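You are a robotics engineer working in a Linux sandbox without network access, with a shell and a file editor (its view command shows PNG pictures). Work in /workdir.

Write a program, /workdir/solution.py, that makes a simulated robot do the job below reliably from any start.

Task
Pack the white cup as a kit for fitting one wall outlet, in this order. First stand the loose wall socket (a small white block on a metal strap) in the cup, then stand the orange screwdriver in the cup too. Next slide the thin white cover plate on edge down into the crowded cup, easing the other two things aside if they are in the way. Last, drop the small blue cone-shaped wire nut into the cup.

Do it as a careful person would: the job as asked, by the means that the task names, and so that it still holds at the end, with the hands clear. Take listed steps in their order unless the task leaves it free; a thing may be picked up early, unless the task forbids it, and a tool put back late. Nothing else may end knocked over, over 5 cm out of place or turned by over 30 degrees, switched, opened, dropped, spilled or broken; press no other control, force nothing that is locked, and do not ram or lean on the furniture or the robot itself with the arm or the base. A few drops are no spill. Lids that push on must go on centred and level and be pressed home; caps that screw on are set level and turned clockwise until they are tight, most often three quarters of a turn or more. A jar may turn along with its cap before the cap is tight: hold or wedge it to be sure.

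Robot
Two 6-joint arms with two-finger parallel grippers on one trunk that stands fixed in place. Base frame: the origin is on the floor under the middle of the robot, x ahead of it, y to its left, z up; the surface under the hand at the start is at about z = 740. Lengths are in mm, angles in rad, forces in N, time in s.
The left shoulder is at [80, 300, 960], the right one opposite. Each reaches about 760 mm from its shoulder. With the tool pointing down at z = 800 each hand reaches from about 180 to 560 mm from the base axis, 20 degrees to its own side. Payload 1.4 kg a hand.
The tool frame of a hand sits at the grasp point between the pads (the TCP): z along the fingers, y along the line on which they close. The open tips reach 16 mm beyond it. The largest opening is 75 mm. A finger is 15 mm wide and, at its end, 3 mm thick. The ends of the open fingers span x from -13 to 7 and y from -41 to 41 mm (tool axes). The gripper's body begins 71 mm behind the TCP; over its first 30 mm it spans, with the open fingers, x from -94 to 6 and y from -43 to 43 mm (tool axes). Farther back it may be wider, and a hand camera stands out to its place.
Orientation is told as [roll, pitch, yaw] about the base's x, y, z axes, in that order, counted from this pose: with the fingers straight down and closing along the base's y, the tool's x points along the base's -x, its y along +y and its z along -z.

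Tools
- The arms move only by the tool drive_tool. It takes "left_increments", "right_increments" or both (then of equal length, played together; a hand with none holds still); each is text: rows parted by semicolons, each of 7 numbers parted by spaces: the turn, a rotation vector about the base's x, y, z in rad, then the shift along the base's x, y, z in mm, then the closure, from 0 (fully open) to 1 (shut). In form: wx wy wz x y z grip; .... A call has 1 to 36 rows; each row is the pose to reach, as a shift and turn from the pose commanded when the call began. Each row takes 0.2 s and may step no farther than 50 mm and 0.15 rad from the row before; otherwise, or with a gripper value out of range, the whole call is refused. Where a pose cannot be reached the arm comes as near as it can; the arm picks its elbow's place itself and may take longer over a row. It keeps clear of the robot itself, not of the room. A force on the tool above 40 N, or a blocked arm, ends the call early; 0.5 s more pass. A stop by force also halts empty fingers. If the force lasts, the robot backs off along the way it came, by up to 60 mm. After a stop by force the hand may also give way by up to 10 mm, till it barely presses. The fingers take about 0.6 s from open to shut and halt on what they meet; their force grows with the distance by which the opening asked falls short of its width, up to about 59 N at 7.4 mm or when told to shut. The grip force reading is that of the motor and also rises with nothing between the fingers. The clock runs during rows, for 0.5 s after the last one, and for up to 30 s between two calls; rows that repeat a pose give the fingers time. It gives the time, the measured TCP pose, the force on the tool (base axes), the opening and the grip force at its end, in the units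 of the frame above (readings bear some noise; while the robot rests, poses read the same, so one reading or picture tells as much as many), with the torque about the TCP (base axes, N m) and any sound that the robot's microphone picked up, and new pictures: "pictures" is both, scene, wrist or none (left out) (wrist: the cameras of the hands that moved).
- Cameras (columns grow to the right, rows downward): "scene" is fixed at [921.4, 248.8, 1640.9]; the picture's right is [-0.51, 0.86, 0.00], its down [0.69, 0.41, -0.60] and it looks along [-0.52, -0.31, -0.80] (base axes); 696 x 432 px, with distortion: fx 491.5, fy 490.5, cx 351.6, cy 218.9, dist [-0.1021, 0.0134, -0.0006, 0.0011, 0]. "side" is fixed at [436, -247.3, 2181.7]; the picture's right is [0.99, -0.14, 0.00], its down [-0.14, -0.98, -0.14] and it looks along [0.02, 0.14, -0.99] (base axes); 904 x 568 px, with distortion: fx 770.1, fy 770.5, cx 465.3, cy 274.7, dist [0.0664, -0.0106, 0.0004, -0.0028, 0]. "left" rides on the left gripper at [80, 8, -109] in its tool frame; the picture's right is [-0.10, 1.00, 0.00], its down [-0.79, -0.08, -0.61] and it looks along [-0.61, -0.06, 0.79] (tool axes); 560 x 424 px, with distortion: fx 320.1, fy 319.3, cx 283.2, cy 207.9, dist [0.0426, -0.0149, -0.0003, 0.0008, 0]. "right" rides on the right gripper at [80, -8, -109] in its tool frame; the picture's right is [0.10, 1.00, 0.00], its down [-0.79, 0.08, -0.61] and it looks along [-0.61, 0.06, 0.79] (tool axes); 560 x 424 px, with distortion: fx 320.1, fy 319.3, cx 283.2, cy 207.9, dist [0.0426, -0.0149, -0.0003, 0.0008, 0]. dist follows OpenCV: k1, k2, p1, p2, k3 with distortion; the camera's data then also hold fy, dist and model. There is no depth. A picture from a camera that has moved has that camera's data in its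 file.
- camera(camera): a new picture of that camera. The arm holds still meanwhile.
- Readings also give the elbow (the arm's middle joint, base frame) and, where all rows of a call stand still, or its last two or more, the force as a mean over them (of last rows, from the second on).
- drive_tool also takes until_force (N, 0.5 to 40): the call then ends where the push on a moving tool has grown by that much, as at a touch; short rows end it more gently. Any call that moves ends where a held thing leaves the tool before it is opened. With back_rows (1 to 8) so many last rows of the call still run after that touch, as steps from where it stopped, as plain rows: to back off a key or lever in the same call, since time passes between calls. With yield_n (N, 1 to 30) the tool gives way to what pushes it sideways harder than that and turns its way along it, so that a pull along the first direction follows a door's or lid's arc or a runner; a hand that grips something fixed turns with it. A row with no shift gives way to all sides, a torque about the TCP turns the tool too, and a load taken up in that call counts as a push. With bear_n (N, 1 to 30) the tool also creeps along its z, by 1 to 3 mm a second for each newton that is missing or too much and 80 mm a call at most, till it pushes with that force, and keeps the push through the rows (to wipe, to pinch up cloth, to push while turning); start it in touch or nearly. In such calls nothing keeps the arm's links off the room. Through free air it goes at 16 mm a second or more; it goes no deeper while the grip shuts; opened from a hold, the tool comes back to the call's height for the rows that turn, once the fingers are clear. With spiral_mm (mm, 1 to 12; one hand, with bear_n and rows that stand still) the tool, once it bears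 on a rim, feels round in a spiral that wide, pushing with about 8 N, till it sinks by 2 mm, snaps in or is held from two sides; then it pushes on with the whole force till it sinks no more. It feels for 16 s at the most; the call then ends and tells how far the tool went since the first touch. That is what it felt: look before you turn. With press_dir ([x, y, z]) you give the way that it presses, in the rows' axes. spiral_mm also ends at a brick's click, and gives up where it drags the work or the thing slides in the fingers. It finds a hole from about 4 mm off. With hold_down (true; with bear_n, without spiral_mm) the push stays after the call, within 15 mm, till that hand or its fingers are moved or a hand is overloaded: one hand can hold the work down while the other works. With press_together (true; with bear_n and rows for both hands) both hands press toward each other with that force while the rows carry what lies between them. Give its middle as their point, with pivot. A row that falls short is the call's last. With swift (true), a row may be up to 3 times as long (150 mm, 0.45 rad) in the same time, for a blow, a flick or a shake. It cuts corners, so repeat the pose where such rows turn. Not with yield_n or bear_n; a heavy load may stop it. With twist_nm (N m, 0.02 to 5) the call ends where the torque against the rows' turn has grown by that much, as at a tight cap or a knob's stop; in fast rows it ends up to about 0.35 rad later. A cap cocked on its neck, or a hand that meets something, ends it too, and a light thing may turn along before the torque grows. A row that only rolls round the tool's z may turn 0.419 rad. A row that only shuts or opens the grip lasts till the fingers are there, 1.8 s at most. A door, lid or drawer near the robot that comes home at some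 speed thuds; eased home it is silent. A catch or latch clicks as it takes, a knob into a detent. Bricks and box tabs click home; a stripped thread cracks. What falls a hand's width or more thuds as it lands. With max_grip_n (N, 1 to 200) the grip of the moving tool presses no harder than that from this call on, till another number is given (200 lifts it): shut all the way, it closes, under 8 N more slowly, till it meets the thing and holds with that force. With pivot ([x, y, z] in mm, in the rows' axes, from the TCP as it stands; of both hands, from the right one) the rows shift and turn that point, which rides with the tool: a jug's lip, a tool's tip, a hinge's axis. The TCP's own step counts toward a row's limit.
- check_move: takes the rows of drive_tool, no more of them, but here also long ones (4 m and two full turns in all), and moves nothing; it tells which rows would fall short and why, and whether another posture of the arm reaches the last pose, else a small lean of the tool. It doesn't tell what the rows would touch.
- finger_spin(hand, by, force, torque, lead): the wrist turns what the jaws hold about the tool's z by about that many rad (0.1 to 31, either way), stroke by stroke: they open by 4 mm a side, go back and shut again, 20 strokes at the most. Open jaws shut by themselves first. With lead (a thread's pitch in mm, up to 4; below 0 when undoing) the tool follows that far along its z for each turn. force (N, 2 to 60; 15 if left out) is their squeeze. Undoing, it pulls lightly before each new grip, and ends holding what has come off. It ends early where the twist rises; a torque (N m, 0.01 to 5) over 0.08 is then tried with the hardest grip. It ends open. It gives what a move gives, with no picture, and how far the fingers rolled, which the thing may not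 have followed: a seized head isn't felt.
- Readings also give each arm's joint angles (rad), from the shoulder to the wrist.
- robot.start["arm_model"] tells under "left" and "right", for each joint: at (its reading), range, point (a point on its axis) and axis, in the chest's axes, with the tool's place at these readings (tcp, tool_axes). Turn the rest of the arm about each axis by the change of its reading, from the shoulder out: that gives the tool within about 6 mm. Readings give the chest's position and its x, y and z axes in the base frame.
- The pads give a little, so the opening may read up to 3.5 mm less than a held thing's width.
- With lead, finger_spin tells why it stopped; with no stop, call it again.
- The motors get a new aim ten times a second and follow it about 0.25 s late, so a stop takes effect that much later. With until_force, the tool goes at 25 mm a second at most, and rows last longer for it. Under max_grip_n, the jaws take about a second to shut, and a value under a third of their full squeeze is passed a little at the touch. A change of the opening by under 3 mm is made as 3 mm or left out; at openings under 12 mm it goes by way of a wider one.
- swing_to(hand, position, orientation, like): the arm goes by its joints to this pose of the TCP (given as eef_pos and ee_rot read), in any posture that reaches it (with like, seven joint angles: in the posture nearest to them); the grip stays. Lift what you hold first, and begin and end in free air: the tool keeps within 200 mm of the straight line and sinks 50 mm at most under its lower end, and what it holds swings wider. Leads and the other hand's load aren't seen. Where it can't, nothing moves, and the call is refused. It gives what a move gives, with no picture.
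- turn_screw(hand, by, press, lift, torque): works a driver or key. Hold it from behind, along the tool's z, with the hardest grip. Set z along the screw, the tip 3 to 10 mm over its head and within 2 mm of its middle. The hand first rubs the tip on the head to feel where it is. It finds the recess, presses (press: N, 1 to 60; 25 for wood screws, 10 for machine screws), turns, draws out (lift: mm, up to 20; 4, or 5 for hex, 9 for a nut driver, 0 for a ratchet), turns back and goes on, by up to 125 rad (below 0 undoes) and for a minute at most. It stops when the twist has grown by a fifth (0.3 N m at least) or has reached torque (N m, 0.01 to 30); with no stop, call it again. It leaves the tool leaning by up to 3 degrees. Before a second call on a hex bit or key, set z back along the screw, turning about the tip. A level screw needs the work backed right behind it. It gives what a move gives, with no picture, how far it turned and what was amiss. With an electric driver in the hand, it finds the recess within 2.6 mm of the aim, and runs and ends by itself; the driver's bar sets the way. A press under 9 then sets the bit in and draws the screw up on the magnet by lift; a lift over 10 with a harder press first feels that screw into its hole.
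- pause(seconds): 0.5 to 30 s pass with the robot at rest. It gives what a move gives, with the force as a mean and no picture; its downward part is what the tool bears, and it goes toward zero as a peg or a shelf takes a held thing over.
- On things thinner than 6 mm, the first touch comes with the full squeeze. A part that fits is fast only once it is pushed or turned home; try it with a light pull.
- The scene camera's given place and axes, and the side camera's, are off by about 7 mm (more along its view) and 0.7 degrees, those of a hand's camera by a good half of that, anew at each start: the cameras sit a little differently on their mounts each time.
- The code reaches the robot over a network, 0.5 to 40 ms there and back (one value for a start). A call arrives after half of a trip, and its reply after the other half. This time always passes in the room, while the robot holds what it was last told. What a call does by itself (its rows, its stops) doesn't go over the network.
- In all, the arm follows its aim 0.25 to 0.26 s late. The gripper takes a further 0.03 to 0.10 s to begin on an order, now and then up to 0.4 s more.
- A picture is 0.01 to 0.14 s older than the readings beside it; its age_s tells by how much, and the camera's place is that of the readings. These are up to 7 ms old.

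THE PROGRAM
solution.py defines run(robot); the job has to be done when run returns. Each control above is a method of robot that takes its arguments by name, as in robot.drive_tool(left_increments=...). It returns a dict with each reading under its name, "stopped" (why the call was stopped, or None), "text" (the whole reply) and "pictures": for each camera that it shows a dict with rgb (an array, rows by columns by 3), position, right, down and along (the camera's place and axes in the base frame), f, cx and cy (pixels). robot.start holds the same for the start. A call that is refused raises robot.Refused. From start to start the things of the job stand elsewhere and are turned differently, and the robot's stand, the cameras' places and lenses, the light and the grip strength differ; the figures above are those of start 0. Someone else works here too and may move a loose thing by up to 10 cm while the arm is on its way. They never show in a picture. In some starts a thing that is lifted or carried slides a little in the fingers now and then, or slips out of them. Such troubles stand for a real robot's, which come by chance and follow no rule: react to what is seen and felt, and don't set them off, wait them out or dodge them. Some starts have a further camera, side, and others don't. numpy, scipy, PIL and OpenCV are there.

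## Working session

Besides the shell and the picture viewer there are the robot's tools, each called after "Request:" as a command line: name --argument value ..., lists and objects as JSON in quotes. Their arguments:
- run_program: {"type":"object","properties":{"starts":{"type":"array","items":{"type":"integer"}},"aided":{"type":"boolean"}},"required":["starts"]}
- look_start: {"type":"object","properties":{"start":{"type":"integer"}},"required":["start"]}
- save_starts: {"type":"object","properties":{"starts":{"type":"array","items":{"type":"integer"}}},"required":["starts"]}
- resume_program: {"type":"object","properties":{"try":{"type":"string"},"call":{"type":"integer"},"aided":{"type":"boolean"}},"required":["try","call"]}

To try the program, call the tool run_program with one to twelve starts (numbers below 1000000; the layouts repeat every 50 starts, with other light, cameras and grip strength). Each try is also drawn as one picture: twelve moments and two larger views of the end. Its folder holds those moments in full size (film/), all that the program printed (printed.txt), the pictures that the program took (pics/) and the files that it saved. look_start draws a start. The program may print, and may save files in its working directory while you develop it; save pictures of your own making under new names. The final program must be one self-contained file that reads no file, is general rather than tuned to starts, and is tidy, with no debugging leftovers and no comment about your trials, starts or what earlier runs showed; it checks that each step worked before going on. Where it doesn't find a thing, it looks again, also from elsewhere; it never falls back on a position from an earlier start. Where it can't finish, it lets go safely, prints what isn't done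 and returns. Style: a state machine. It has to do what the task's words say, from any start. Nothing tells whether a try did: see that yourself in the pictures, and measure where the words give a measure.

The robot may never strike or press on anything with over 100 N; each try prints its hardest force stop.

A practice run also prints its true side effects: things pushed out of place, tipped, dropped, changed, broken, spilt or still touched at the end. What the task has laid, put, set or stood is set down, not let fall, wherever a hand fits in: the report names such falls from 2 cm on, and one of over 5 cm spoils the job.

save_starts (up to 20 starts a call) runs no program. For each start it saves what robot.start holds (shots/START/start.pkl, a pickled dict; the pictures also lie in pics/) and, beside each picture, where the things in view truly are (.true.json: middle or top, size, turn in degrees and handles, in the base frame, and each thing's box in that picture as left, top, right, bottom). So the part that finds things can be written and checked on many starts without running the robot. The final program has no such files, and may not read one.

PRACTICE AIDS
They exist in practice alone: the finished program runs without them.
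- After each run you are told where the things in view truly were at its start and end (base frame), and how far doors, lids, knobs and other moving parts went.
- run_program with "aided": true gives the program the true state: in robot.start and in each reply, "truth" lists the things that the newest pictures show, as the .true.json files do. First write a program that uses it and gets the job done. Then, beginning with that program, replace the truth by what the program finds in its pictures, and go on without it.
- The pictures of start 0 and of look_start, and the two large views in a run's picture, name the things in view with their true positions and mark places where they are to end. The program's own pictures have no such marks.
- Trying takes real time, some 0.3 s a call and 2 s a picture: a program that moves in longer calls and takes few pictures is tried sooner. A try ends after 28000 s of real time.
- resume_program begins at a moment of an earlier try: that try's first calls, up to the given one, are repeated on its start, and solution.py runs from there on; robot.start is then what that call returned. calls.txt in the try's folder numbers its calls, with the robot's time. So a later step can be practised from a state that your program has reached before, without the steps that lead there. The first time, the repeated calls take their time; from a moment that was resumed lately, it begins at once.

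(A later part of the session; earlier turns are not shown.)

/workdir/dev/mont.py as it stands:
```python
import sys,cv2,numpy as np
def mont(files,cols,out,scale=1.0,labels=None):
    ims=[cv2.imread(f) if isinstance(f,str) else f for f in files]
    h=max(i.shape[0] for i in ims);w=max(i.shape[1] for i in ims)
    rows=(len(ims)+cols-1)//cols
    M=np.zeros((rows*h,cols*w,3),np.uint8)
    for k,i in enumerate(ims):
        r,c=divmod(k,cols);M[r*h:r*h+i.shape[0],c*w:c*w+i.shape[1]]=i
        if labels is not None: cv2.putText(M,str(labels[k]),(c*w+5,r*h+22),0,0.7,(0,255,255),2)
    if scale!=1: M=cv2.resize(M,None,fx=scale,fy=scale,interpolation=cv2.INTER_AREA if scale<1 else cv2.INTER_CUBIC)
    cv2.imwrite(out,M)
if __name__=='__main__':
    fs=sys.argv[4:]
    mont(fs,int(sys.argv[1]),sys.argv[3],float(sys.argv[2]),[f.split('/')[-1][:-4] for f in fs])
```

View /workdir/runs/038_start3029/film.png

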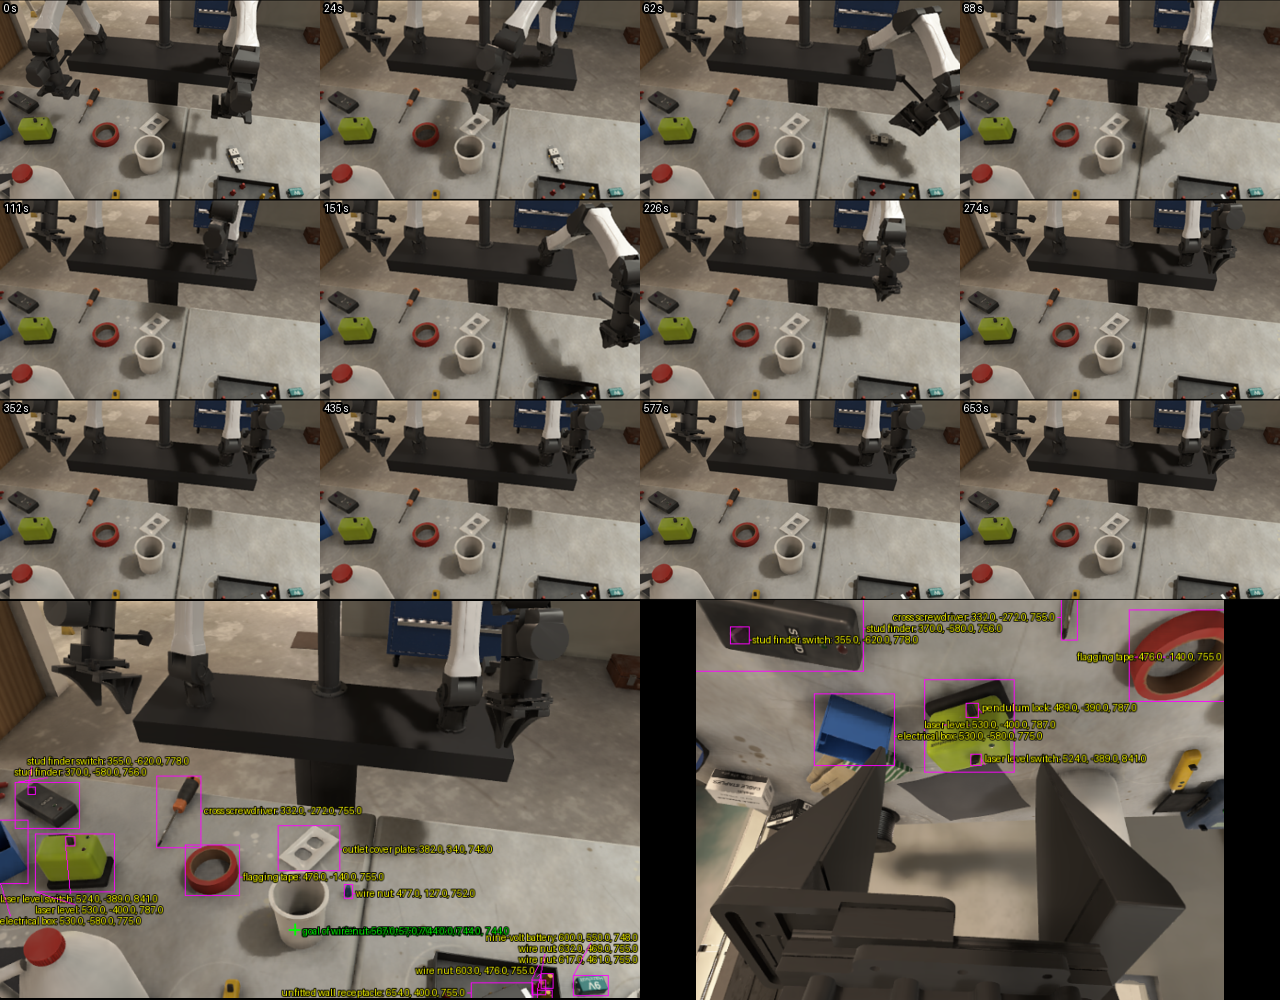

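```bash
cd /workdir; cat dev/rl.py; cat dev/seq.py | head -40; python3 dev/seq.py 038_start3029 40 44 socket | cut -c1-250
```

```text
"""helpers to read practice logs"""
import sys,pickle;sys.path.insert(0,'/workdir/dev')
exec(open('/workdir/dev/sol.py').read());exec(open('/workdir/dev/x_common.py').read())
from mont import mont
def overlay(pic,v,rows,pad=25,size=420,dots=True,box=None):
    px,n=v.edges(rows);a=v.agreement(rows,px,n,v.field(0));sh=v.shows(rows[:,:3])
    h,w=pic['rgb'].shape[:2]
    lo=np.clip(px.min(0)-pad,0,[w-20,h-20]).astype(int);hi=np.clip(px.max(0)+pad,lo+20,[w,h]).astype(int)
    if box: lo,hi=np.array(box[:2]),np.array(box[2:])
    im=(255*(pic['rgb'][lo[1]:hi[1],lo[0]:hi[0],::-1]/255)**.7).astype(np.uint8);k=size/max(im.shape[:2])
    im=cv2.resize(im,None,fx=k,fy=k,interpolation=cv2.INTER_CUBIC)
    for p,s,q in zip((px-lo+.5)*k-.5,a,sh):
        if dots: cv2.circle(im,(int(round(p[0])),int(round(p[1]))),1,(255,0,0) if not q else (0,220,0) if s>.4 else (0,200,255) if s>-.2 else (0,0,255),-1)
    return im
def rdp(r,s):
    a,p,y=r[s+'_ee_rot'];return Pose(r[s+'_eef_pos'],about_z(y)@about_y(p)@about_x(a)@FINGERS_DOWN)
class Run:
    def __init__(s,name):
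        s.name=name;s.L=pickle.load(open('/workdir/runs/%s/log.pkl'%name,'rb'));s.S=pickle.load(open('/workdir/runs/%s/snaps.pkl'%name,'rb'));s.T=open('/workdir/runs/%s/trace.txt'%name).read().split('\n')
    def state(s,i):
        k=[k for k in s.S if k[0]<=i][-1];return loads(s.S[k])
    def hand(s,side,i):
        _,J,H,*_=s.state(i);h=Hand.__new__(Hand);h.__dict__.update(H[side]);h.bench=J['bench'];h.J=J
        for k,kw,r in s.L[:i+1]:
            if k=='drive_tool': h.take_readings(r)
            if k=='camera' and kw['camera']==side: h.picture=r['pictures'][side];h.read=camera_pose(h.picture)@h.given_mount.inverse()
        return h
    def truth(s,i,name):
        for k,kw,r in s.L[i::-1]:
            for t in r.get('truth') or []:
                c=t.get('centre',t.get('top'))
                if TN.get(t['name'])==name and not(name=='nut' and 753.5<c[2]<757 and c[0]>590 and c[1]>240): return t
    def calls(s,tag):
        return [int(l.split()[0][1:]) for l in s.T if l.strip().startswith('#') and l.split()[1]==tag]
    def name_at(s,i): return s.state(i)[1]['todo'][0]
"""seq.py RUN a b names: truth per call, in the cup's frame (or base with -b)"""
exec(open('/workdir/dev/rl.py').read())
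run,a,b=sys.argv[1],int(sys.argv[2]),int(sys.argv[3]);names=[n for n in sys.argv[4:] if n!='-b'];base='-b' in sys.argv
R=Run(run);off=min(k[0] for k in R.S);f=R.state(a+off)[1]['facing']
for i in range(a,b+1):
    k,kw,r=R.L[i];T={}
    for t in r.get('truth') or []:
        c=t.get('centre',t.get('top'))
        if not(TN.get(t['name'])=='nut' and 753.5<c[2]<757 and c[0]>590 and c[1]>240): T[TN.get(t['name'])]=t
    c=R.truth(i,'cup');cp=c.get('top',c.get('centre'));C=Pose() if base else Pose([*cp[:2],FLOOR],about_z(f)).inverse();o='%d %.1fs %s cup %s'%(i,r['clock'] if 'clock' in r else 0,k[:3]+('L' if 'left_increments' in kw else ''),np.array(cp).astype(int))
    if k=='drive_tool':
        s='left' if 'left_increments' in kw else 'right';o+=' op %.0f tcp %s f %s'%(r[s+'_opening'],(C@r[s+'_eef_pos']).round().astype(int),np.round(r[s+'_ft_force']).astype(int))
        if 'heard' in r['text']: o+=' '+re.search('heard[^\n]*',r['text']).group()
    for n in names:
        if n in T: o+=' | %s %s y%d t%s'%(n[:3],(C@T[n]['centre']).round().astype(int),T[n]['yaw'],T[n].get('tilt'))+(' h%s'%(C@T[n]['handles'][0]).round().astype(int) if T[n].get('handles') and n=='screwdriver' else '')
    print(o)
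40 70.6s driL cup [567  57 744] op 45 tcp [-294  259   16] f [0 0 2] | soc [-274  214    8] y178 t0
41 73.5s driL cup [567  57 744] op 17 tcp [-295  259   16] f [-1 -2  2] | soc [-273  214    9] y176 t0
42 75.1s driL cup [567  57 744] op 17 tcp [-293  260   72] f [-2  0 -2] | soc [-272  214   64] y176 t0
43 78.5s driL cup [567  57 744] op 0 tcp [-111  173  193] f [-1  0 -1] | soc [-70 347  11] y-150 t180
44 80.0s driL cup [567  57 744] op 12 tcp [-111  173  193] f [-2  0  0] | soc [-70 347  11] y-150 t180
```

```bash
cd /workdir; wc -l dev/src/*; cat dev/src/07_job.py
```

```text
  210 dev/src/01_geometry.py
  225 dev/src/02_shapes.py
  434 dev/src/03_vision.py
   99 dev/src/04_bench.py
  183 dev/src/05_hand.py
  304 dev/src/06_plan.py
  664 dev/src/07_job.py
 2119 total


# ----------------------------------------------------------------------------------------- job

ORDER = ('socket', 'screwdriver', 'plate', 'nut')
PATIENCE = 18           # how many setbacks the job may have
MAX_STEPS = 300

# Places of a thing's foot in the cup's axes, with y toward the side that the screwdriver's handle
# is to lean to, and the least and most lean toward x that a thing has on its way in.
HOVER = {'socket': (3, 0, 128), 'screwdriver': (-18, 0, 128), 'plate': (-24, 0, 128),
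         'nut': (-12, -14, 145)}
LEANS = {'socket': (1, 4), 'screwdriver': (-1, 9), 'plate': (-4, 2)}
HANDLE_BEARING = 72 * DEG


class Job:
    """The state machine. Each state is a method that returns the next state."""

    def __init__(self, robot):
        self.robot, self.bench = robot, Bench()
        self.hands = {side: Hand(robot, side, self.bench) for side in SIDES}
        self.left, self.right = self.hands['left'], self.hands['right']
        self.todo = list(ORDER)
        self.setbacks = 0
        self.hints = {}             # where the fixed cameras last showed each thing, best first
        self.near_edge = BENCH[1, 0]    # the table reaches at least this far toward the robot
        self.facing = 0.0           # the heading of the cup's x
        self.side = 1               # 1 if the cup's y is to the left, -1 if to the right
        self.packed = {}            # how the things stand in the cup, in its axes
        self.cup_is_fresh = False   # whether it was found anew since the load was taken
        self.pick = self.spot = None
        self.misses = 0             # how often in a row the fingers have closed amiss
        self.lost_at = np.zeros(3)  # where a hand on its way to a grasp last saw nothing

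    def run(self):
        state = self.begin
        for _ in range(MAX_STEPS):
            try:
                state = state()
            except (Trouble, self.robot.Refused) as trouble:
                print('Setback:', trouble)
                self.setbacks += getattr(trouble, 'weight', 1)
                state = self.recover if self.setbacks <= PATIENCE else None
            if not state:
                break
        self.finish()

    @property
    def name(self):
        return self.todo[0]

    # --- getting about

    def blocks(self, but=None):
        """The obstacles, leaving one thing out."""
        blocks = [CHEST] + [thing_block(self.bench.forms[name], self.bench.pose(name))
                            for name in self.bench.known if name != but]
        for name, pose in self.bench.clutter.items():
            blocks += [Block(pose, *part[:3], TABLE + part[3]) for part in CLUTTER[name].bulk]
        if 'screwdriver' in self.packed:
            neck, butt = self.cup_frame() @ self.packed['screwdriver'] @ [[-5, 0, 0], [-102, 0, 0]]
            blocks.append(Block(Pose((neck + butt) / 2, about_z(bearing(butt - neck))),
                                norm((butt - neck)[:2]) / 2, 0, 18, butt[2] + 8))
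        return blocks

    def travel(self, hand, goal, blocks=()):
        hand.trail = []
        hand.follow(route(hand, goal, self.blocks() + list(blocks)))

    def rest(self, hand, blocks=()):
        if norm(hand.pose.p - resting_pose(hand.side).p) > 25:
            self.travel(hand, resting_pose(hand.side), blocks)

    def alone(self, hand):
        """Clear the other arm out of a hand's way."""
        self.rest(self.right if hand is self.left else self.left)
        return hand

    # --- finding things

    def sightings(self, view, name, window=BENCH, expected=None):
        """What a picture shows of a thing, best first. After a setback it may have fallen over."""
        forms = FORMS[name] if self.setbacks and name == self.name else FORMS[name][:1]
        believed = self.bench.forms[name]
        found = [seen for form in forms
                 for seen in find(view, form, window, expected if form == believed else None)]
        return sorted(found, key=lambda seen: -seen.score - 0.05 * (seen.form == believed))

    def survey(self):
        """Look at the whole bench with the fixed cameras."""
        held = [hand.load.name for hand in self.hands.values() if hand.load]
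        sightings = {name: [] for name in ['cup'] + self.todo if name not in held}
        for hand in self.hands.values():
            self.rest(hand)
        for camera in sorted(set(self.robot.start['pictures']) - set(SIDES)):
            picture = self.robot.camera(camera=camera)['pictures'][camera]
            view = View(picture, camera_pose(picture))
            for name, found in sightings.items():
                for seen in self.sightings(view, name):
                    seen.pose.p = view.on_level(view.project(seen.pose.p), SHAPES[seen.form].height)
                    found.append(seen)
            for name in set(CLUTTER) - set(self.bench.clutter):
                self.note_clutter(view, name)
        for name, found in sightings.items():
            hints = self.hints[name] = []
            for seen in sorted(found, key=lambda seen: -seen.score):
                if (seen.score > SHAPES[seen.form].proof - 0.08
                        and all(norm(seen.pose.p - other.pose.p) > 60 for other in hints)):
                    hints.append(seen)
            if hints and (name not in self.bench.known
                          or norm(hints[0].pose.p - self.bench.pose(name).p) > 45):
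                self.believe(name, hints[0])

    def believe(self, name, hint):
        self.bench.put(name, hint.pose, form=hint.form)

    def note_clutter(self, view, name):
        seen = find_clutter(view, name)
        if seen:
            self.bench.clutter[name] = seen.pose

    def sight(self, hand, name, radius, hidden=lambda view: view):
        """Find a thing in a hand's last picture, within a radius of where it is thought to be."""
        view, expected = hidden(hand.view()), self.bench.pose(name)
        if name != 'cup' and self.name != ORDER[0]:
            view.blind(self.cup_frame() @ MOUTH)
        window = np.array([expected.p[:2] - radius, expected.p[:2] + radius])
        for seen in self.sightings(view, name, window, expected)[:2]:
            from_tool = hand.pose.inverse() @ seen.pose
            proof = SHAPES[seen.form].proof - 0.1 * (norm(seen.pose.p - expected.p) < 15)
            if seen.score > proof and self.bench.observe(name, seen, hand.side, hand.read):
                if name != 'cup':
                    self.near_edge = min(self.near_edge,
                                         footprint(seen.form, self.bench.pose(name))[:, 0].min())
                return hand.pose @ from_tool
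        return None

    def look(self, hand, name, radius=140):
        """Take a picture and find a thing in it, and also whatever else it shows well."""
        hand.shoot()
        seen = self.sight(hand, name, radius)
        if seen:
            view = hand.view()
            for other in sorted(self.bench.known - {name}):
                if view.shows(self.extent(other)).mean() > 0.85:
                    self.sight(hand, other, 40)
            for other in CLUTTER:
                self.note_clutter(view, other)
        return seen is not None

    def extent(self, name, border=0):
        """Points that a picture should show of a thing."""
        length, width, _ = SHAPES[name].half + border
        points = lattice((-length, 0, length), (-width, 0, width), (0,))
        if name == 'cup':
            points = np.vstack([CUP_RIM[40::4, :3], lattice((-30, 30), (-30, 30), (-60,))])
        return self.bench.pose(name) @ points

    def visit(self, hand, name):
        """Look for a thing where it is thought to be, from up to two places."""
        slopes = (30, 40, 50, 60) if name == 'cup' else (40, 50, 60, 72, 85)
        tried = []
        for pose in viewpoints(hand, self.extent(name, 35), self.blocks(), 225, slopes):
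            if all(norm(pose.p - other.p) > 70 for other in tried):
                self.travel(hand, pose)
                if self.look(hand, name):
                    return True
                tried.append(pose)
            if len(tried) == 2:
                break
        return False

    def looker(self, name):
        far_right = self.bench.pose(name).p[1] < (0 if name == 'screwdriver' else -130)
        return self.alone(self.right if far_right and name != 'cup' else self.left)

    def sweep(self, name):
        """Search the bench with the hands' cameras, part by part."""
        for x, y in ((440, 100), (440, 380), (600, 240), (440, -200), (560, -50)):
            hand = self.alone(self.left if y > 0 else self.right)
            part = lattice((-100, 0, 100), (-130, 0, 130), (0,)) + [x, y, TABLE]
            for pose in itertools.islice(viewpoints(hand, part, self.blocks(), 330, (45, 60)), 1):
                self.travel(hand, pose)
                hand.shoot()
                for seen in self.sightings(hand.view(), name)[:1]:
                    if seen.score > SHAPES[seen.form].proof - 0.08:
                        yield seen

    def seek(self, name):
        """Get a close sighting: where the thing was, where the fixed cameras hint, or anywhere."""
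        if name in self.bench.known and self.visit(self.looker(name), name):
            return
        self.survey()
        for hint in itertools.chain(self.hints[name][:3], self.sweep(name)):
            self.believe(name, hint)
            if self.visit(self.looker(name), name):
                return
        self.bench.known.discard(name)
        raise Missing(f'the {name} was not found')

    def left_arm(self):
        """The room that the left arm takes up."""
        tool = self.left.pose.p
        return Block(Pose((tool + shoulder('left')) / 2, about_z(outward('left', tool))),
                     norm((tool - shoulder('left'))[:2]) / 2, 0, 70, 1400)

    def take_post(self):
        """Bring the right hand's camera to where it sees the cup and what is over it, sidelong."""
        frame, arm = self.cup_frame(), self.left_arm()
        points = frame @ np.vstack([lattice((-40, 40), (-40, 40), (0, 106)),
                                    lattice((-15,), (-30, 30), (150, 190, 235))])
        self.right.closure = 0.0
        for pose in viewpoints(self.right, points, self.blocks() + [arm], 260, (15, 25),
                               self.facing + np.array([60, 65, 55, 50, 70, 45, 40, 80]) * DEG):
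            self.travel(self.right, pose, [arm])
            return

    def cup_view(self, hand, cup):
        """A hand's last picture in the cup's axes, given where that picture shows the cup."""
        tool = self.cup_frame().inverse() @ (hand.pose - (cup.p - self.bench.pose('cup').p))
        return hand.shade(View(hand.picture, tool @ hand.mount), tool)

    def watch(self):
        """With the right hand's camera, find the cup, and how the left hand's load stands to it."""
        left, right, load = self.left, self.right, self.left.load
        right.shoot()
        cup = self.sight(right, 'cup', 130, lambda view: left.shade(view, left.pose))
        if cup and load and load.name != 'nut':
            tool = self.cup_frame().inverse() @ left.pose
            view = left.shade(self.cup_view(right, cup), tool, load=False)
            seen = find_held(view, load.name, tool, load.pose)
            self.trace('watch', left, seen, tool)
            if seen.score > 0.22:
                load.pose = tool.inverse() @ seen.pose
        return cup is not None

    def trace(self, *args):
        pass

    # --- states: fetching

    def begin(self):
        self.survey()
        for name in self.bench.known - {'cup'}:
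            self.near_edge = min(self.near_edge,
                                 footprint(name, self.bench.pose(name))[:, 0].min() + 20)
        return self.find_cup

    def find_cup(self):
        """Find the cup with the left hand, and let the right hand's camera learn where that is."""
        self.seek('cup')
        if self.name == ORDER[0]:
            self.facing = outward('left', self.bench.pose('cup').p)
            self.side = max((1, -1), key=self.room_for_handle)
        self.take_post()
        self.watch()
        return self.inspect if self.name in self.packed else self.locate

    def follow_cup(self):
        """Find the cup again without the left hand's camera, which its load blinds."""
        before = self.bench.pose('cup').p
        self.survey()
        for hint in self.hints['cup'][:2]:
            unmoved = norm(hint.pose.p - before) < 30
            self.bench.put('cup', Pose(before) if unmoved else hint.pose, 4.0 if unmoved else 20.0)
            self.take_post()
            if self.watch() or unmoved:
                self.cup_is_fresh = True
                return self.carry
        self.bench.put('cup', Pose(before))
        raise Missing('the cup was not found')

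    def room_for_handle(self, side):
        """How far the screwdriver's handle would be from the things that are picked up after it."""
        handle = self.cup_frame() @ (80 * heading(side * HANDLE_BEARING))
        return min([150] + [norm(self.bench.pose(name).p - handle)
                            for name in self.bench.known & {'plate', 'nut'}])

    def packing_grip(self):
        """The grip for the next thing, with the slants at which the arm can put it in the cup."""
        name, frame = self.name, self.cup_frame()

        def reach(grasp):
            return min(inverse('left', frame @ stood(name, UP * z, (lean, 0)) @ grasp)[1]
                       for z in (0, 150) for lean in LEANS[name]) / MIN_MARGIN

        if name == 'nut':
            return PACKING_GRIPS[self.bench.forms[name]]
        return PACKING_GRIPS[name].narrowed(reach)

    def locate(self):
        self.cup_is_fresh = False
        self.seek(self.name)
        return self.choose

    def choose(self):
        """Take the thing for packing if the left hand can; else hand it over or shift it first."""
        name, form = self.name, self.bench.forms[self.name]
        grip, pose, blocks = self.packing_grip(), self.bench.pose(name), self.blocks(but=name)
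        options = []
        if grip.form == form:
            options += [(pick.worth + 0.4, pick, None)
                        for pick in picks(['left'], grip, pose, blocks)[:1]]
        if name == 'screwdriver':
            options += [(pick.worth + 0.3, pick, None)
                        for pick in picks(['right'], SHIFTING_GRIPS[form], pose, blocks)[:1]]
        if not any(worth > 0.95 for worth, _, _ in options):
            options.append(plan_shift(SHIFTING_GRIPS[form], grip, pose, blocks, self.near_edge))
        if grip.form == form and not any(worth > 0.3 for worth, _, _ in options):
            options.append(plan_shift(PACKING_GRIPS[form], grip, pose, blocks, self.near_edge))
        worth, self.pick, self.spot = max(options, key=lambda option: option[0])
< truncated lines 321-354 >
...ne_up(self, hand, height):
        """Hover over the grasp, and give the thing's pose as the hand's camera sees it from there.

        The dark back of a fallen socket is lost in the hand's shadow, so its last sighting stands.
        """
        hand.settle(self.thing() @ self.pick.grasp + UP * height, 2.0, step=10)
        if self.pick.grip.roll:
            return self.thing()
        hand.shoot()
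        seen = self.sighted(self.sight(hand, self.name, 20))
        if not self.as_planned(25, 20 * DEG):
            raise Trouble(f'the {self.name} has moved')
        thing = self.thing()
        if not seen or self.name == 'nut':
            return thing
        twists = [thing.twist_to(pose) for pose in ways_round(self.pick.grip.form, seen)]
        nearest = min(twists, key=lambda twist: norm(twist[3:]))
        return thing.twisted(nearest * [1, 1, 0.6, 0.4, 0.4, 1])

    def span_plate(self, hand, tool):
        """Get the fingers down beside the plate: one slides up to its edge, then the other sinks.

        If the first one sticks on the table, it is tried a little higher.
        """
        finger = max((1, -1), key=lambda finger: straddle_ease(
            hand.side, tool, finger, self.pick.grip, self.blocks(but='plate')))
        across = finger * tool.R[:, 1]
        for height in (0, 2, 4):
            hand.settle(straddle(tool, finger, 6, 10), 2.0, step=5)
            hand.move(straddle(tool, finger, 6, height), step=3)
            for out in (-5, -8, -11):
                hand.move(straddle(tool, finger, out, height - 0.5), step=3)
                self.trace('at grasp', hand, straddle(tool, finger, 0, 0))
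                if (hand.pose.p - straddle(tool, finger, -0.5, 0).p) @ across < 0:
                    hand.move(*(tool + across * out + UP * up for up in (1, -4)), step=3)
                    return
        hand.move(tool + LIFT)
        raise Trouble('the fingers did not get round the plate')

    def grasp(self):
        hand, name, grip = self.hands[self.pick.side], self.name, self.pick.grip
        thing = self.line_up(hand, 20 if name == 'plate' else 32)
        tool = thing @ self.pick.grasp - UP * (0, 1.5, 3, -1.5)[self.misses % 4]
        self.bench.loosen(name, 15.0)
        if name == 'plate':
            self.span_plate(hand, tool)
        else:
            hand.settle(tool + UP * 10, 1.2, step=8)
            hand.move(tool, step=4)
        self.trace('at grasp', hand, tool)
        hand.grip(grip.force)
        self.trace('gripped', hand)
        self.misses = 0 if grip.holds(hand) else self.misses + 1
        if self.misses:
            hand.open(grip.opening)
            hand.move(tool + LIFT)
            raise Trouble(f'the fingers did not close on the {name} as they should')
        held = hand.pose.inverse() @ thing
        held.p[1] = 0
        hand.load = Load(name, held, hand.opening)
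        self.bench.known.discard(name)
        hand.move(tool + UP * 25, tool + LIFT)
        if self.spot:
            return self.shift
        return self.carry if hand is self.left else self.hand_over

    def put_down(self, hand, spot, opening):
        name, tool = hand.load.name, spot @ hand.load.pose.inverse()
        self.travel(hand, tool + LIFT)
        hand.settle(tool + UP * 14, 2.0)
        hand.move(tool - UP * 3, step=4)
        hand.relax()
        self.trace('shifted', hand, tool)
        hand.open(opening)
        self.bench.put(name, spot, 8.0)
        clear = tool @ Pose([0, 0, -26])
        hand.move(clear, clear + UP * 36)

    def shift(self):
        """Put the thing down again, where and as the left hand can take it for packing."""
        self.put_down(self.hands[self.pick.side], self.spot, self.pick.grip.opening)
        return self.locate if self.pick.grip.roll else self.choose

    def hand_over(self):
        """Pass the screwdriver from the right hand to the left, which takes it from behind."""
        left, right, grip = self.left, self.right, self.packing_grip()
        grasp = Pose(R=about_x(math.pi)) @ Pose([-62, 0, -4], grip.grasps[0].R)
        thing = meeting(right.load, grasp)
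        self.travel(right, thing @ right.load.pose.inverse())
        thing = right.pose @ right.load.pose
        left.closure = 0.0
        self.travel(left, thing @ grasp @ Pose([30, 0, -70]),
                    [Block(Pose(thing.p - [0, 100, 0]), 110, 100, 15, 1200)])
        for stand_off, aside in (([30, 0, -70], 16), ([8, 0, -36], 6)):
            left.settle(thing @ grasp @ Pose(stand_off), 3.0)
            left.shoot()
            guess = left.pose.inverse() @ thing
            seen = find_in_fingers(left.own_view(), 'screwdriver', guess, aside)
            self.trace('meet', left, seen, left.pose.inverse() @ thing)
            if seen.score > 0.3:
                thing = left.pose @ seen.pose
        left.settle(thing @ grasp, 1.5, step=8)
        left.grip(grip.force)
        self.trace('gripped', left)
        if not grip.holds(left):
            left.open()
            left.move(left.pose @ BACK)
            raise Trouble('the left hand missed the screwdriver')
        left.load = Load('screwdriver', grasp.inverse() @ Pose(R=about_x(math.pi)), left.opening)
        right.open(60)
        right.move(right.pose @ BACK)
        self.rest(right, [Block(Pose(thing.p + [0, 100, 0]), 110, 100, 15, 1200)])
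        return self.carry

    # --- states: packing

    def cup_frame(self):
        return Pose([*self.bench.pose('cup').p[:2], FLOOR], about_z(self.facing))

    def standing(self, foot, lean=(0, 0)):
        """The left tool's pose that stands its load on a place in the cup, leaning by degrees."""
        load, frame = self.left.load, self.cup_frame()
        foot = np.array(foot) * [1, self.side, 1]

        def tool(extra):
            if load.name == 'nut':
                axes = tool_axes(self.facing, (62 - extra) * DEG)
                return Pose(frame @ foot - axes @ load.pose.p, axes)
            return (frame @ stood(load.name, foot, (lean[0] + extra, lean[1] * self.side))
                    @ load.pose.inverse())

        return max((tool(extra) for extra in sorted(range(-10, 11), key=abs)),
                   key=lambda pose: min(self.left.margin(pose), 0.02))

    def carry(self):
        """Bring the load over the cup, coming from the side that is free."""
        hand, place = self.alone(self.left), np.array(HOVER[self.name])
        self.travel(hand, self.standing(place + [-30, 0, 22]))
        hand.settle(self.standing(place + [0, 0, 6]), 3.0, step=10)
        return self.align

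    def align(self):
        """Check from the side that the load is over the cup, and put that right."""
        cup = self.bench.pose('cup').p
        self.bench.loosen('cup', 4.0)
        self.take_post()
        if not self.watch() and not self.cup_is_fresh:
            return self.follow_cup
        if norm(self.bench.pose('cup').p - cup) > 15:
            return self.carry
        self.rest(self.right, [self.left_arm()])
        self.left.settle(self.standing(HOVER[self.name]), 1.2)
        self.trace('hover', self.left)
        return {'socket': self.stand_socket, 'screwdriver': self.stand_screwdriver,
                'plate': self.slide_plate, 'nut': self.drop_nut}[self.name]

    def foot(self):
        """Where in the cup the foot of the left hand's load is."""
        load = self.left.load
        place = self.cup_frame().inverse() @ (self.left.pose @ load.pose @ FOOT[load.name])
        return place * [1, self.side, 1]

    def lower(self, *stages, step=4, slack=12):
        """Move the load through stages (foot, lean), and tell whether it came down so far."""
        self.left.move(*(self.standing(*stage) for stage in stages), step=step)
        self.trace('h%d' % stages[-1][0][2], self.left)
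        return self.foot()[2] < max(stages[-1][0][2], 0) + slack

    def let_go(self, opening, *way_out):
        """Open the left hand, and leave by shifts given as (back along the fingers, up)."""
        hand, load = self.left, self.left.load
        self.trace('down', hand)
        hand.loosen_grip()
        self.packed[load.name] = self.cup_frame().inverse() @ hand.pose @ load.pose
        hand.open(opening)
        pose = hand.pose
        hand.move(*(pose @ Pose([0, 0, -back]) + UP * up for back, up in way_out), step=10)
        return self.inspect

    def stand_socket(self):
        """Stand the socket nearly upright against the far wall, for its foot slides if it leans."""
        slant = math.degrees(math.acos(self.left.load.pose.R[2, 0]))
        lean = min(max(3, slant - 68), 8)
        wall = 17 - 1.5 * lean
        self.left.move(self.standing((3, -1, 80), (1, 0)), step=10)
        self.left.settle(self.standing((wall - 4, -2, 16), (lean, 0)), 1.5, step=10)
        self.trace('h16', self.left)
        if not self.lower(*(((wall + 2, -2, z), (lean, 0)) for z in (9, -3)), step=3):
            raise Blocked('the socket did not reach the floor of the cup')
        return self.let_go(30, (10, 22), (60, 50))

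    def stand_screwdriver(self):
        """Stand the screwdriver across the cup, before the socket, with its neck on the rim."""
        way = heading(HANDLE_BEARING)
        self.left.move(self.standing((-14, 0, 50)), step=12)
        self.left.settle(self.standing(-24 * way + UP * 14, 24 * way), 2.0, step=8)
        self.trace('h14', self.left)
        if not self.lower((-29 * way + UP * 7, 27 * way), (-30 * way - UP * 1, 27.5 * way), step=3):
            raise Blocked('the screwdriver did not reach the floor of the cup')
        self.left.relax()
        return self.let_go(FULL_OPENING, (40, 0), (80, 10))

    def slide_plate(self):
        """Put the plate in corner first, and slide it down till the fingers are on the rim."""
        self.left.settle(self.standing((-22, 3, 119), (0, -10)), 1.2)
        self.left.settle(self.standing((-9, 3, 119), (0, -10)), 1.2, step=5)
        self.trace('h119', self.left)
        for stages in ((((-9, 3, 103), (0, -10)),),
                       (((-9, -3, 103), (0, -10)), ((-9, -3, 93), (0, -9)), ((-9, 0, 75), (0, 0))),
                       (((-8, 0, 48), (-1, 0)),), (((-6, 0, 25), (-2, 0)),)):
            if not self.lower(*stages, slack=8):
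                return self.ease_aside
        if not self.lower(((-4, 0, 14), (-2, 0)), ((-4, 0, 3), (-2, 0)), step=3, slack=13):
            return self.ease_aside
        self.left.relax()
        return self.let_go(FULL_OPENING, (20, 4), (70, 25))

    def ease_aside(self):
        """Ease what stops the plate toward the far wall, and draw the plate out to try again."""
        foot = self.foot() * [1, 0, 1]
        shifts = [0, 0, 4], [8, 0, 8], [0, 0, 12]
        self.left.move(*(self.standing(foot + shift) for shift in shifts), step=3)
        raise Blocked('something was in the way of the plate')

    def drop_nut(self):
        """Drop the nut before the plate, or behind it if the plate leans on the near rim."""
        top = self.packed['plate'] @ [-57, 0, 0]
        place = (-25, -4, 123) if top[0] > -11 else (2, -21, 123)
        self.left.settle(self.standing(place), 1.5, step=8)
        return self.let_go(34, (15, 15), (70, 30))

    def inspect(self):
        """Make sure that the cup still stands, and that the thing is in it and not beside it."""
        hand, name = self.left, self.name
        hand.closure = 0.0
        self.bench.loosen('cup', 10.0)
        if not self.visit(self.alone(hand), 'cup'):
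            self.seek('cup')
        view = self.cup_view(hand, self.sight(hand, 'cup', 20) or self.bench.pose('cup'))
        seen = find_in_cup(view, name) if name != 'nut' else None
        self.trace('inspect', hand, seen)
        if seen and seen.score > 0.3:
            self.packed[name] = seen.pose
        elif self.lies_by_cup(name) or name not in self.packed:
            self.packed.pop(name, None)
            return self.locate
        self.bench.known.discard(name)
        self.todo.pop(0)
        return self.locate if self.todo else None

    def lies_by_cup(self, name):
        self.survey()
        for hint in self.hints[name][:2]:
            if norm((hint.pose.p - self.cup_frame().p)[:2]) < 250:
                self.believe(name, hint)
                if self.visit(self.looker(name), name):
                    return True
        return False

    # --- states: setbacks

    def free(self, hand):
        """Take a hand out from among the things: with a load the way it came, else backward."""
        if hand.closure == 1 and not hand.load:
            hand.open(min(FULL_OPENING, hand.opening + 12))
        backward = [hand.pose @ Pose([0, 0, -back]) + UP * back / 4 for back in (30, 60, 90)]
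        way = []
        for pose in [hand.pose] + (hand.trail[::-1] if hand.load else backward):
            way.append(pose)
            if hand_gap(self.blocks(), pose, hand.opening, hand.load) > 12:
                break
        if way[1:]:
            hand.move(*way[1:], step=8)

    def fold(self, hand):
        """Bring an arm to rest, and put its aim right if that has gone astray."""
        for step in (self.free, self.rest):
            with contextlib.suppress(Unreachable):
                step(hand)
        if hand.astray:
            hand.swing(resting_pose(hand.side))

    def recover(self):
        """Get the hands clear, and take the step up again from what they hold."""
        left, right = self.left, self.right
        lost_at_cup = (self.name in self.bench.known and 'cup' in self.bench.known and norm(
            (self.bench.pose(self.name).p - self.cup_frame().p)[:2]) < 60)
        if left.load and right.load:
            right.open()
        if norm(left.pose.p - right.pose.p) < 130:
            empty = right if left.load else left
            empty.open()
            empty.move(empty.pose @ BACK)
        self.fold(right)
        self.fold(left)
        if left.load or right.load:
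            self.bench.loosen('cup', 10.0)
            return self.shift if self.spot else self.carry if left.load else self.hand_over
        if 'cup' not in self.bench.known:
            return self.find_cup
        return self.inspect if lost_at_cup or self.name in self.packed else self.locate

    def finish(self):
        """Put down what is still held, fold the arms away, and tell what is not done."""
        for hand in self.hands.values():
            try:
                if self.todo:
                    self.fold(hand)
                spot = hand.load and plan_put_down(hand, self.blocks(), self.near_edge)
                if spot:
                    self.put_down(hand, spot, min(FULL_OPENING, hand.load.width + 24))
                self.rest(hand)
            except (Trouble, self.robot.Refused) as trouble:
                print('Setback:', trouble)
        print('Not in the cup: ' + ', '.join(self.todo) if self.todo else 'The cup is packed.')


def run(robot):
    Job(robot).run()
```

```bash
cd /workdir; cat runs/038_start3017/printed.txt | cut -c1-160; cut -c1-200 runs/038_start3017/trace.txt | head -120
```

```text
Setback: the socket is not seen where it was
Setback: the socket is not seen where it was
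Setback: the socket has moved
   STOP 73 stopped in row 6 (left hand): the held thing left the tool; the commanded pose is now the measured one
Setback: the socket slipped out of the left hand
   STOP 85 stopped in row 5 (left hand): the held thing left the tool; the commanded pose is now the measured one
Setback: the socket slipped out of the left hand
The cup is packed.
  0     0s begin socket
  0     0s survey socket
  4     7s find_cup socket
      #6 see cup 0.70/0.97  pre [  2.7 -11.8   6.1] err [ 1.4 -4.3]
      #8 see cup 0.62/0.94  pre [-5.2 23.6 30.7] err [ 3.  -2.9]
  8    21s locate socket
      #11 see socket 0.87/1.00  pre [-3.2 -2.3 -4.1] err [2.9 3.2]
 11    29s choose socket
      #11 choose 0.99 ('left', array([-0.,  0.,  7.]), 90) [441.5 220.  752.3]
 11    29s approach socket
      #13 see socket 0.74/1.00  pre [-1.4 -4.  -5.5] err [ 1.2 -0.1]
 13    31s grasp socket
      #17 MISS socket 20 ['0.26 socket', '0.25 socket']
Setback: the socket is not seen where it was
 17    34s recover socket
 19    42s locate socket
      #21 MISS socket 140 ['0.34 socket', '0.31 socket']
      #23 see socket 0.81/1.00  pre [ 25.5 -70.9  -1.2] err [2.3 1.6]
 23    49s choose socket
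      #23 choose 0.31 ('left', array([10.,  0.,  7.]), 130) [441.5 160.  752.3]
 23    49s approach socket
      #25 see socket 0.58/1.00  pre [ 1.6 -3.9  2.1] err [ 2.2 -0.7]
      #25 see nut 0.77/1.00  pre [-8.7 -7.1  0. ] err [ 1.6 -2.7]
 25    53s grasp socket
      #27 MISS socket 20 ['0.51 socket', '0.39 socket']
Setback: the socket is not seen where it was
 27    55s recover socket
 29    62s locate socket
      #31 see socket 0.78/1.00  pre [ 2.9 -2.  -2.5] err [ 2.3 -0.8]
      #31 see nut 0.75/1.00  pre [-1.7  1.9  0. ] err [ 0.7 -1.8]
 31    65s choose socket
      #31 choose 0.29 ('left', array([10.,  0.,  7.]), 130) [441.5 160.  752.3]
 31    65s approach socket
      #33 see socket 0.68/0.98  pre [1.6 1.7 1.3] err [ 2.6 -0.1]
      #33 see nut 0.76/1.00  pre [0.9 1.7 0. ] err [ 0.7 -0.7]
 33    69s grasp socket
      #35 see socket face down 0.57/0.92  pre [-12.4   5.6  -2.8] err [-12.9   7.3]
Setback: the socket has moved
 35    72s recover socket
 37    78s locate socket
      #39 see socket 0.77/1.00  pre [16.3 -8.4 -1.2] err [ 2.1 -1.1]
      #39 see nut 0.77/1.00  pre [-1.2  0.7  0. ] err [ 0.8 -0.9]
 39    82s choose socket
      #39 choose 0.24 ('left', array([-0.,  0.,  7.]), 90) [441.5 160.  752.3]
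 39    82s approach socket
      #41 see socket 0.84/1.00  pre [-0.6  2.  -3.6] err [1.  0.8]
      #41 see nut 0.85/1.00  pre [-0.3  2.5  0. ] err [0.5 0.3]
 41    88s grasp socket
      #45 see socket 0.72/1.00  pre [ 1.5 -1.2 -1.7] err [1.4 0.5]
      #48 at grasp off [ 0.3  0.5 -0.7] z 0.7 [-1.1, -0.3, 2.5]
      #49 gripped 32.4 33.6
 50   100s shift socket
      #56 shifted off [-0.5 -0.  -3.8] z 3.8 [1.2, -0.7, -1.4]
 58   112s choose socket
      #58 choose 1.35 ('left', array([-53.,   0.,  14.]), 62) None
 58   112s approach socket
      #61 see socket 0.82/1.00  pre [ 0.8  3.7 -1. ] err [-0.4  0.7]
      #61 see nut 0.41/1.00  pre [-0.5  0.1  0. ] err [ 0.3 -0. ]
 61   123s grasp socket
      #64 see socket 0.77/0.89  pre [-0.6 -0.1 -1. ] err [-0.5  0.9]
      #70 at grasp off [-0.3 -1.5 -4.3] z 3.6 [-4.9, -0.1, 1.3]
      #71 gripped 17.2 27.9
 72   137s carry socket
   STOP 73 stopped in row 6 (left hand): the held thing left the tool; the commanded pose is now the measured one
Setback: the socket slipped out of the left hand
 73   139s recover socket
 76   146s locate socket
      #78 see socket on its side 0.68/1.00  pre [67.1 12.4  5.4] err [ 1.8 -3.1]
      #78 see nut 0.80/1.00  pre [-0.2 -1.5  0. ] err [ 0.3 -0.2]
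      #78 see screwdriver 0.64/1.00  pre [-15.6   9.3  -0.7] err [-0.7  3.8]
 78   150s choose socket
      #78 choose 0.93 ('left', array([-21.,   0.,  12.]), 100) [441.5 190.  761.7]
 78   150s approach socket
 79   155s grasp socket
      #83 at grasp off [ 0.7 -0.6 -0.4] z 0.3 [0.4, 0.1, 2.0]
      #84 gripped 24.6 33.0
   STOP 85 stopped in row 5 (left hand): the held thing left the tool; the commanded pose is now the measured one
Setback: the socket slipped out of the left hand
 85   164s recover socket
 88   171s locate socket
      #90 see socket on its side 0.73/1.00  pre [-4.6 -5.3  4. ] err [ 1.  -4.6]
      #90 MISS nut 40 ['0.04 nut']
      #90 see screwdriver 0.60/1.00  pre [ 2.9  5.3 -1.9] err [0.9 7.2]
 90   175s choose socket
      #90 choose 0.93 ('left', array([-21.,   0.,  12.]), 100) [441.5 190.  761.7]
 90   175s approach socket
 91   181s grasp socket
      #97 at grasp off [-0.5 -0.4 -1.4] z 1.5 [0.3, -0.1, 1.4]
      #98 gripped 24.6 33.4
 99   190s shift socket
      #104 shifted off [-0.7 -2.2  2. ] z 0.9 [-0.7, -1.4, -2.0]
106   204s locate socket
      #108 see socket 0.70/1.00  pre [-1.3  5.6  2. ] err [0.2 0.7]
      #108 see nut 0.74/1.00  pre [0.8 0.5 0. ] err [ 1.  -0.5]
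108   209s choose socket
      #108 choose 1.38 ('left', array([-53.,   0.,  14.]), 62) None
108   209s approach socket
      #110 see socket 0.82/0.95  pre [-1.3 -0.1  0.7] err [-0.5  0.5]
110   215s grasp socket
      #112 see socket 0.87/0.89  pre [-0.8 -0.6 -0.3] err [-0.6  0.3]
      #114 at grasp off [-0.6  1.  -0.8] z 0.5 [-3.2, -0.5, 2.0]
      #115 gripped 17.2 28.3
116   225s carry socket
119   233s align socket
      #121 see cup 0.60/0.97  pre [-1.7 -0.6  1.4] err [ 4.6 -1.6]
      #121 watch 0.79/0.89 [-2.7 -0.8 -4.6] [0.  3.1 3.6] mid [  8.3  -1.4 182.9] lean 3.0 cup err [4.6 1.4]  | soc [  7  -2 183] t87
      #124 hover foot [  4   0 128] mid [ 11   0 180] cup err [4.6 1.4]  | soc [  9  -2 179] t90
124   245s stand_socket socket
      #127 h16 foot [10  2 16] mid [20  2 68] cup err [4.6 1.4]  | soc [19  1 68] t87
      #128 h-3 foot [18  1  0] mid [27  1 51] cup err [0.2 0.7]  | soc [22  0 52] t88
      #128 down foot [18  1  0] mid [27  1 51] cup err [0.2 0.7]  | soc [22  0 52] t88
131   257s inspect socket
      #133 see cup 0.63/0.91  pre [2.1 1.1 2.3] err [ 3.1 -0.9]
      #133 see screwdriver 0.64/1.00  pre [ 3.7 -5.9 -0.6] err [1.4 8.1]
      #133 see cup 0.64/0.91  pre [-1.5  2.4  2.1] err [ 3.  -0.7]
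      #133 inspect 0.48/0.27 mid [20. -1. 49.] lean [12. -2.] cup err [2.9 1.2]  | soc [22 -1 52] t87
133   259s locate screwdriver
      #136 see screwdriver 0.79/0.88  pre [ -2.6 -12.9  -3.9] err [-1.9 -3.3]
136   267s choose screwdriver
      #136 choose 1.28 ('right', array([-7.,  0.,  4.]), 90) None
```

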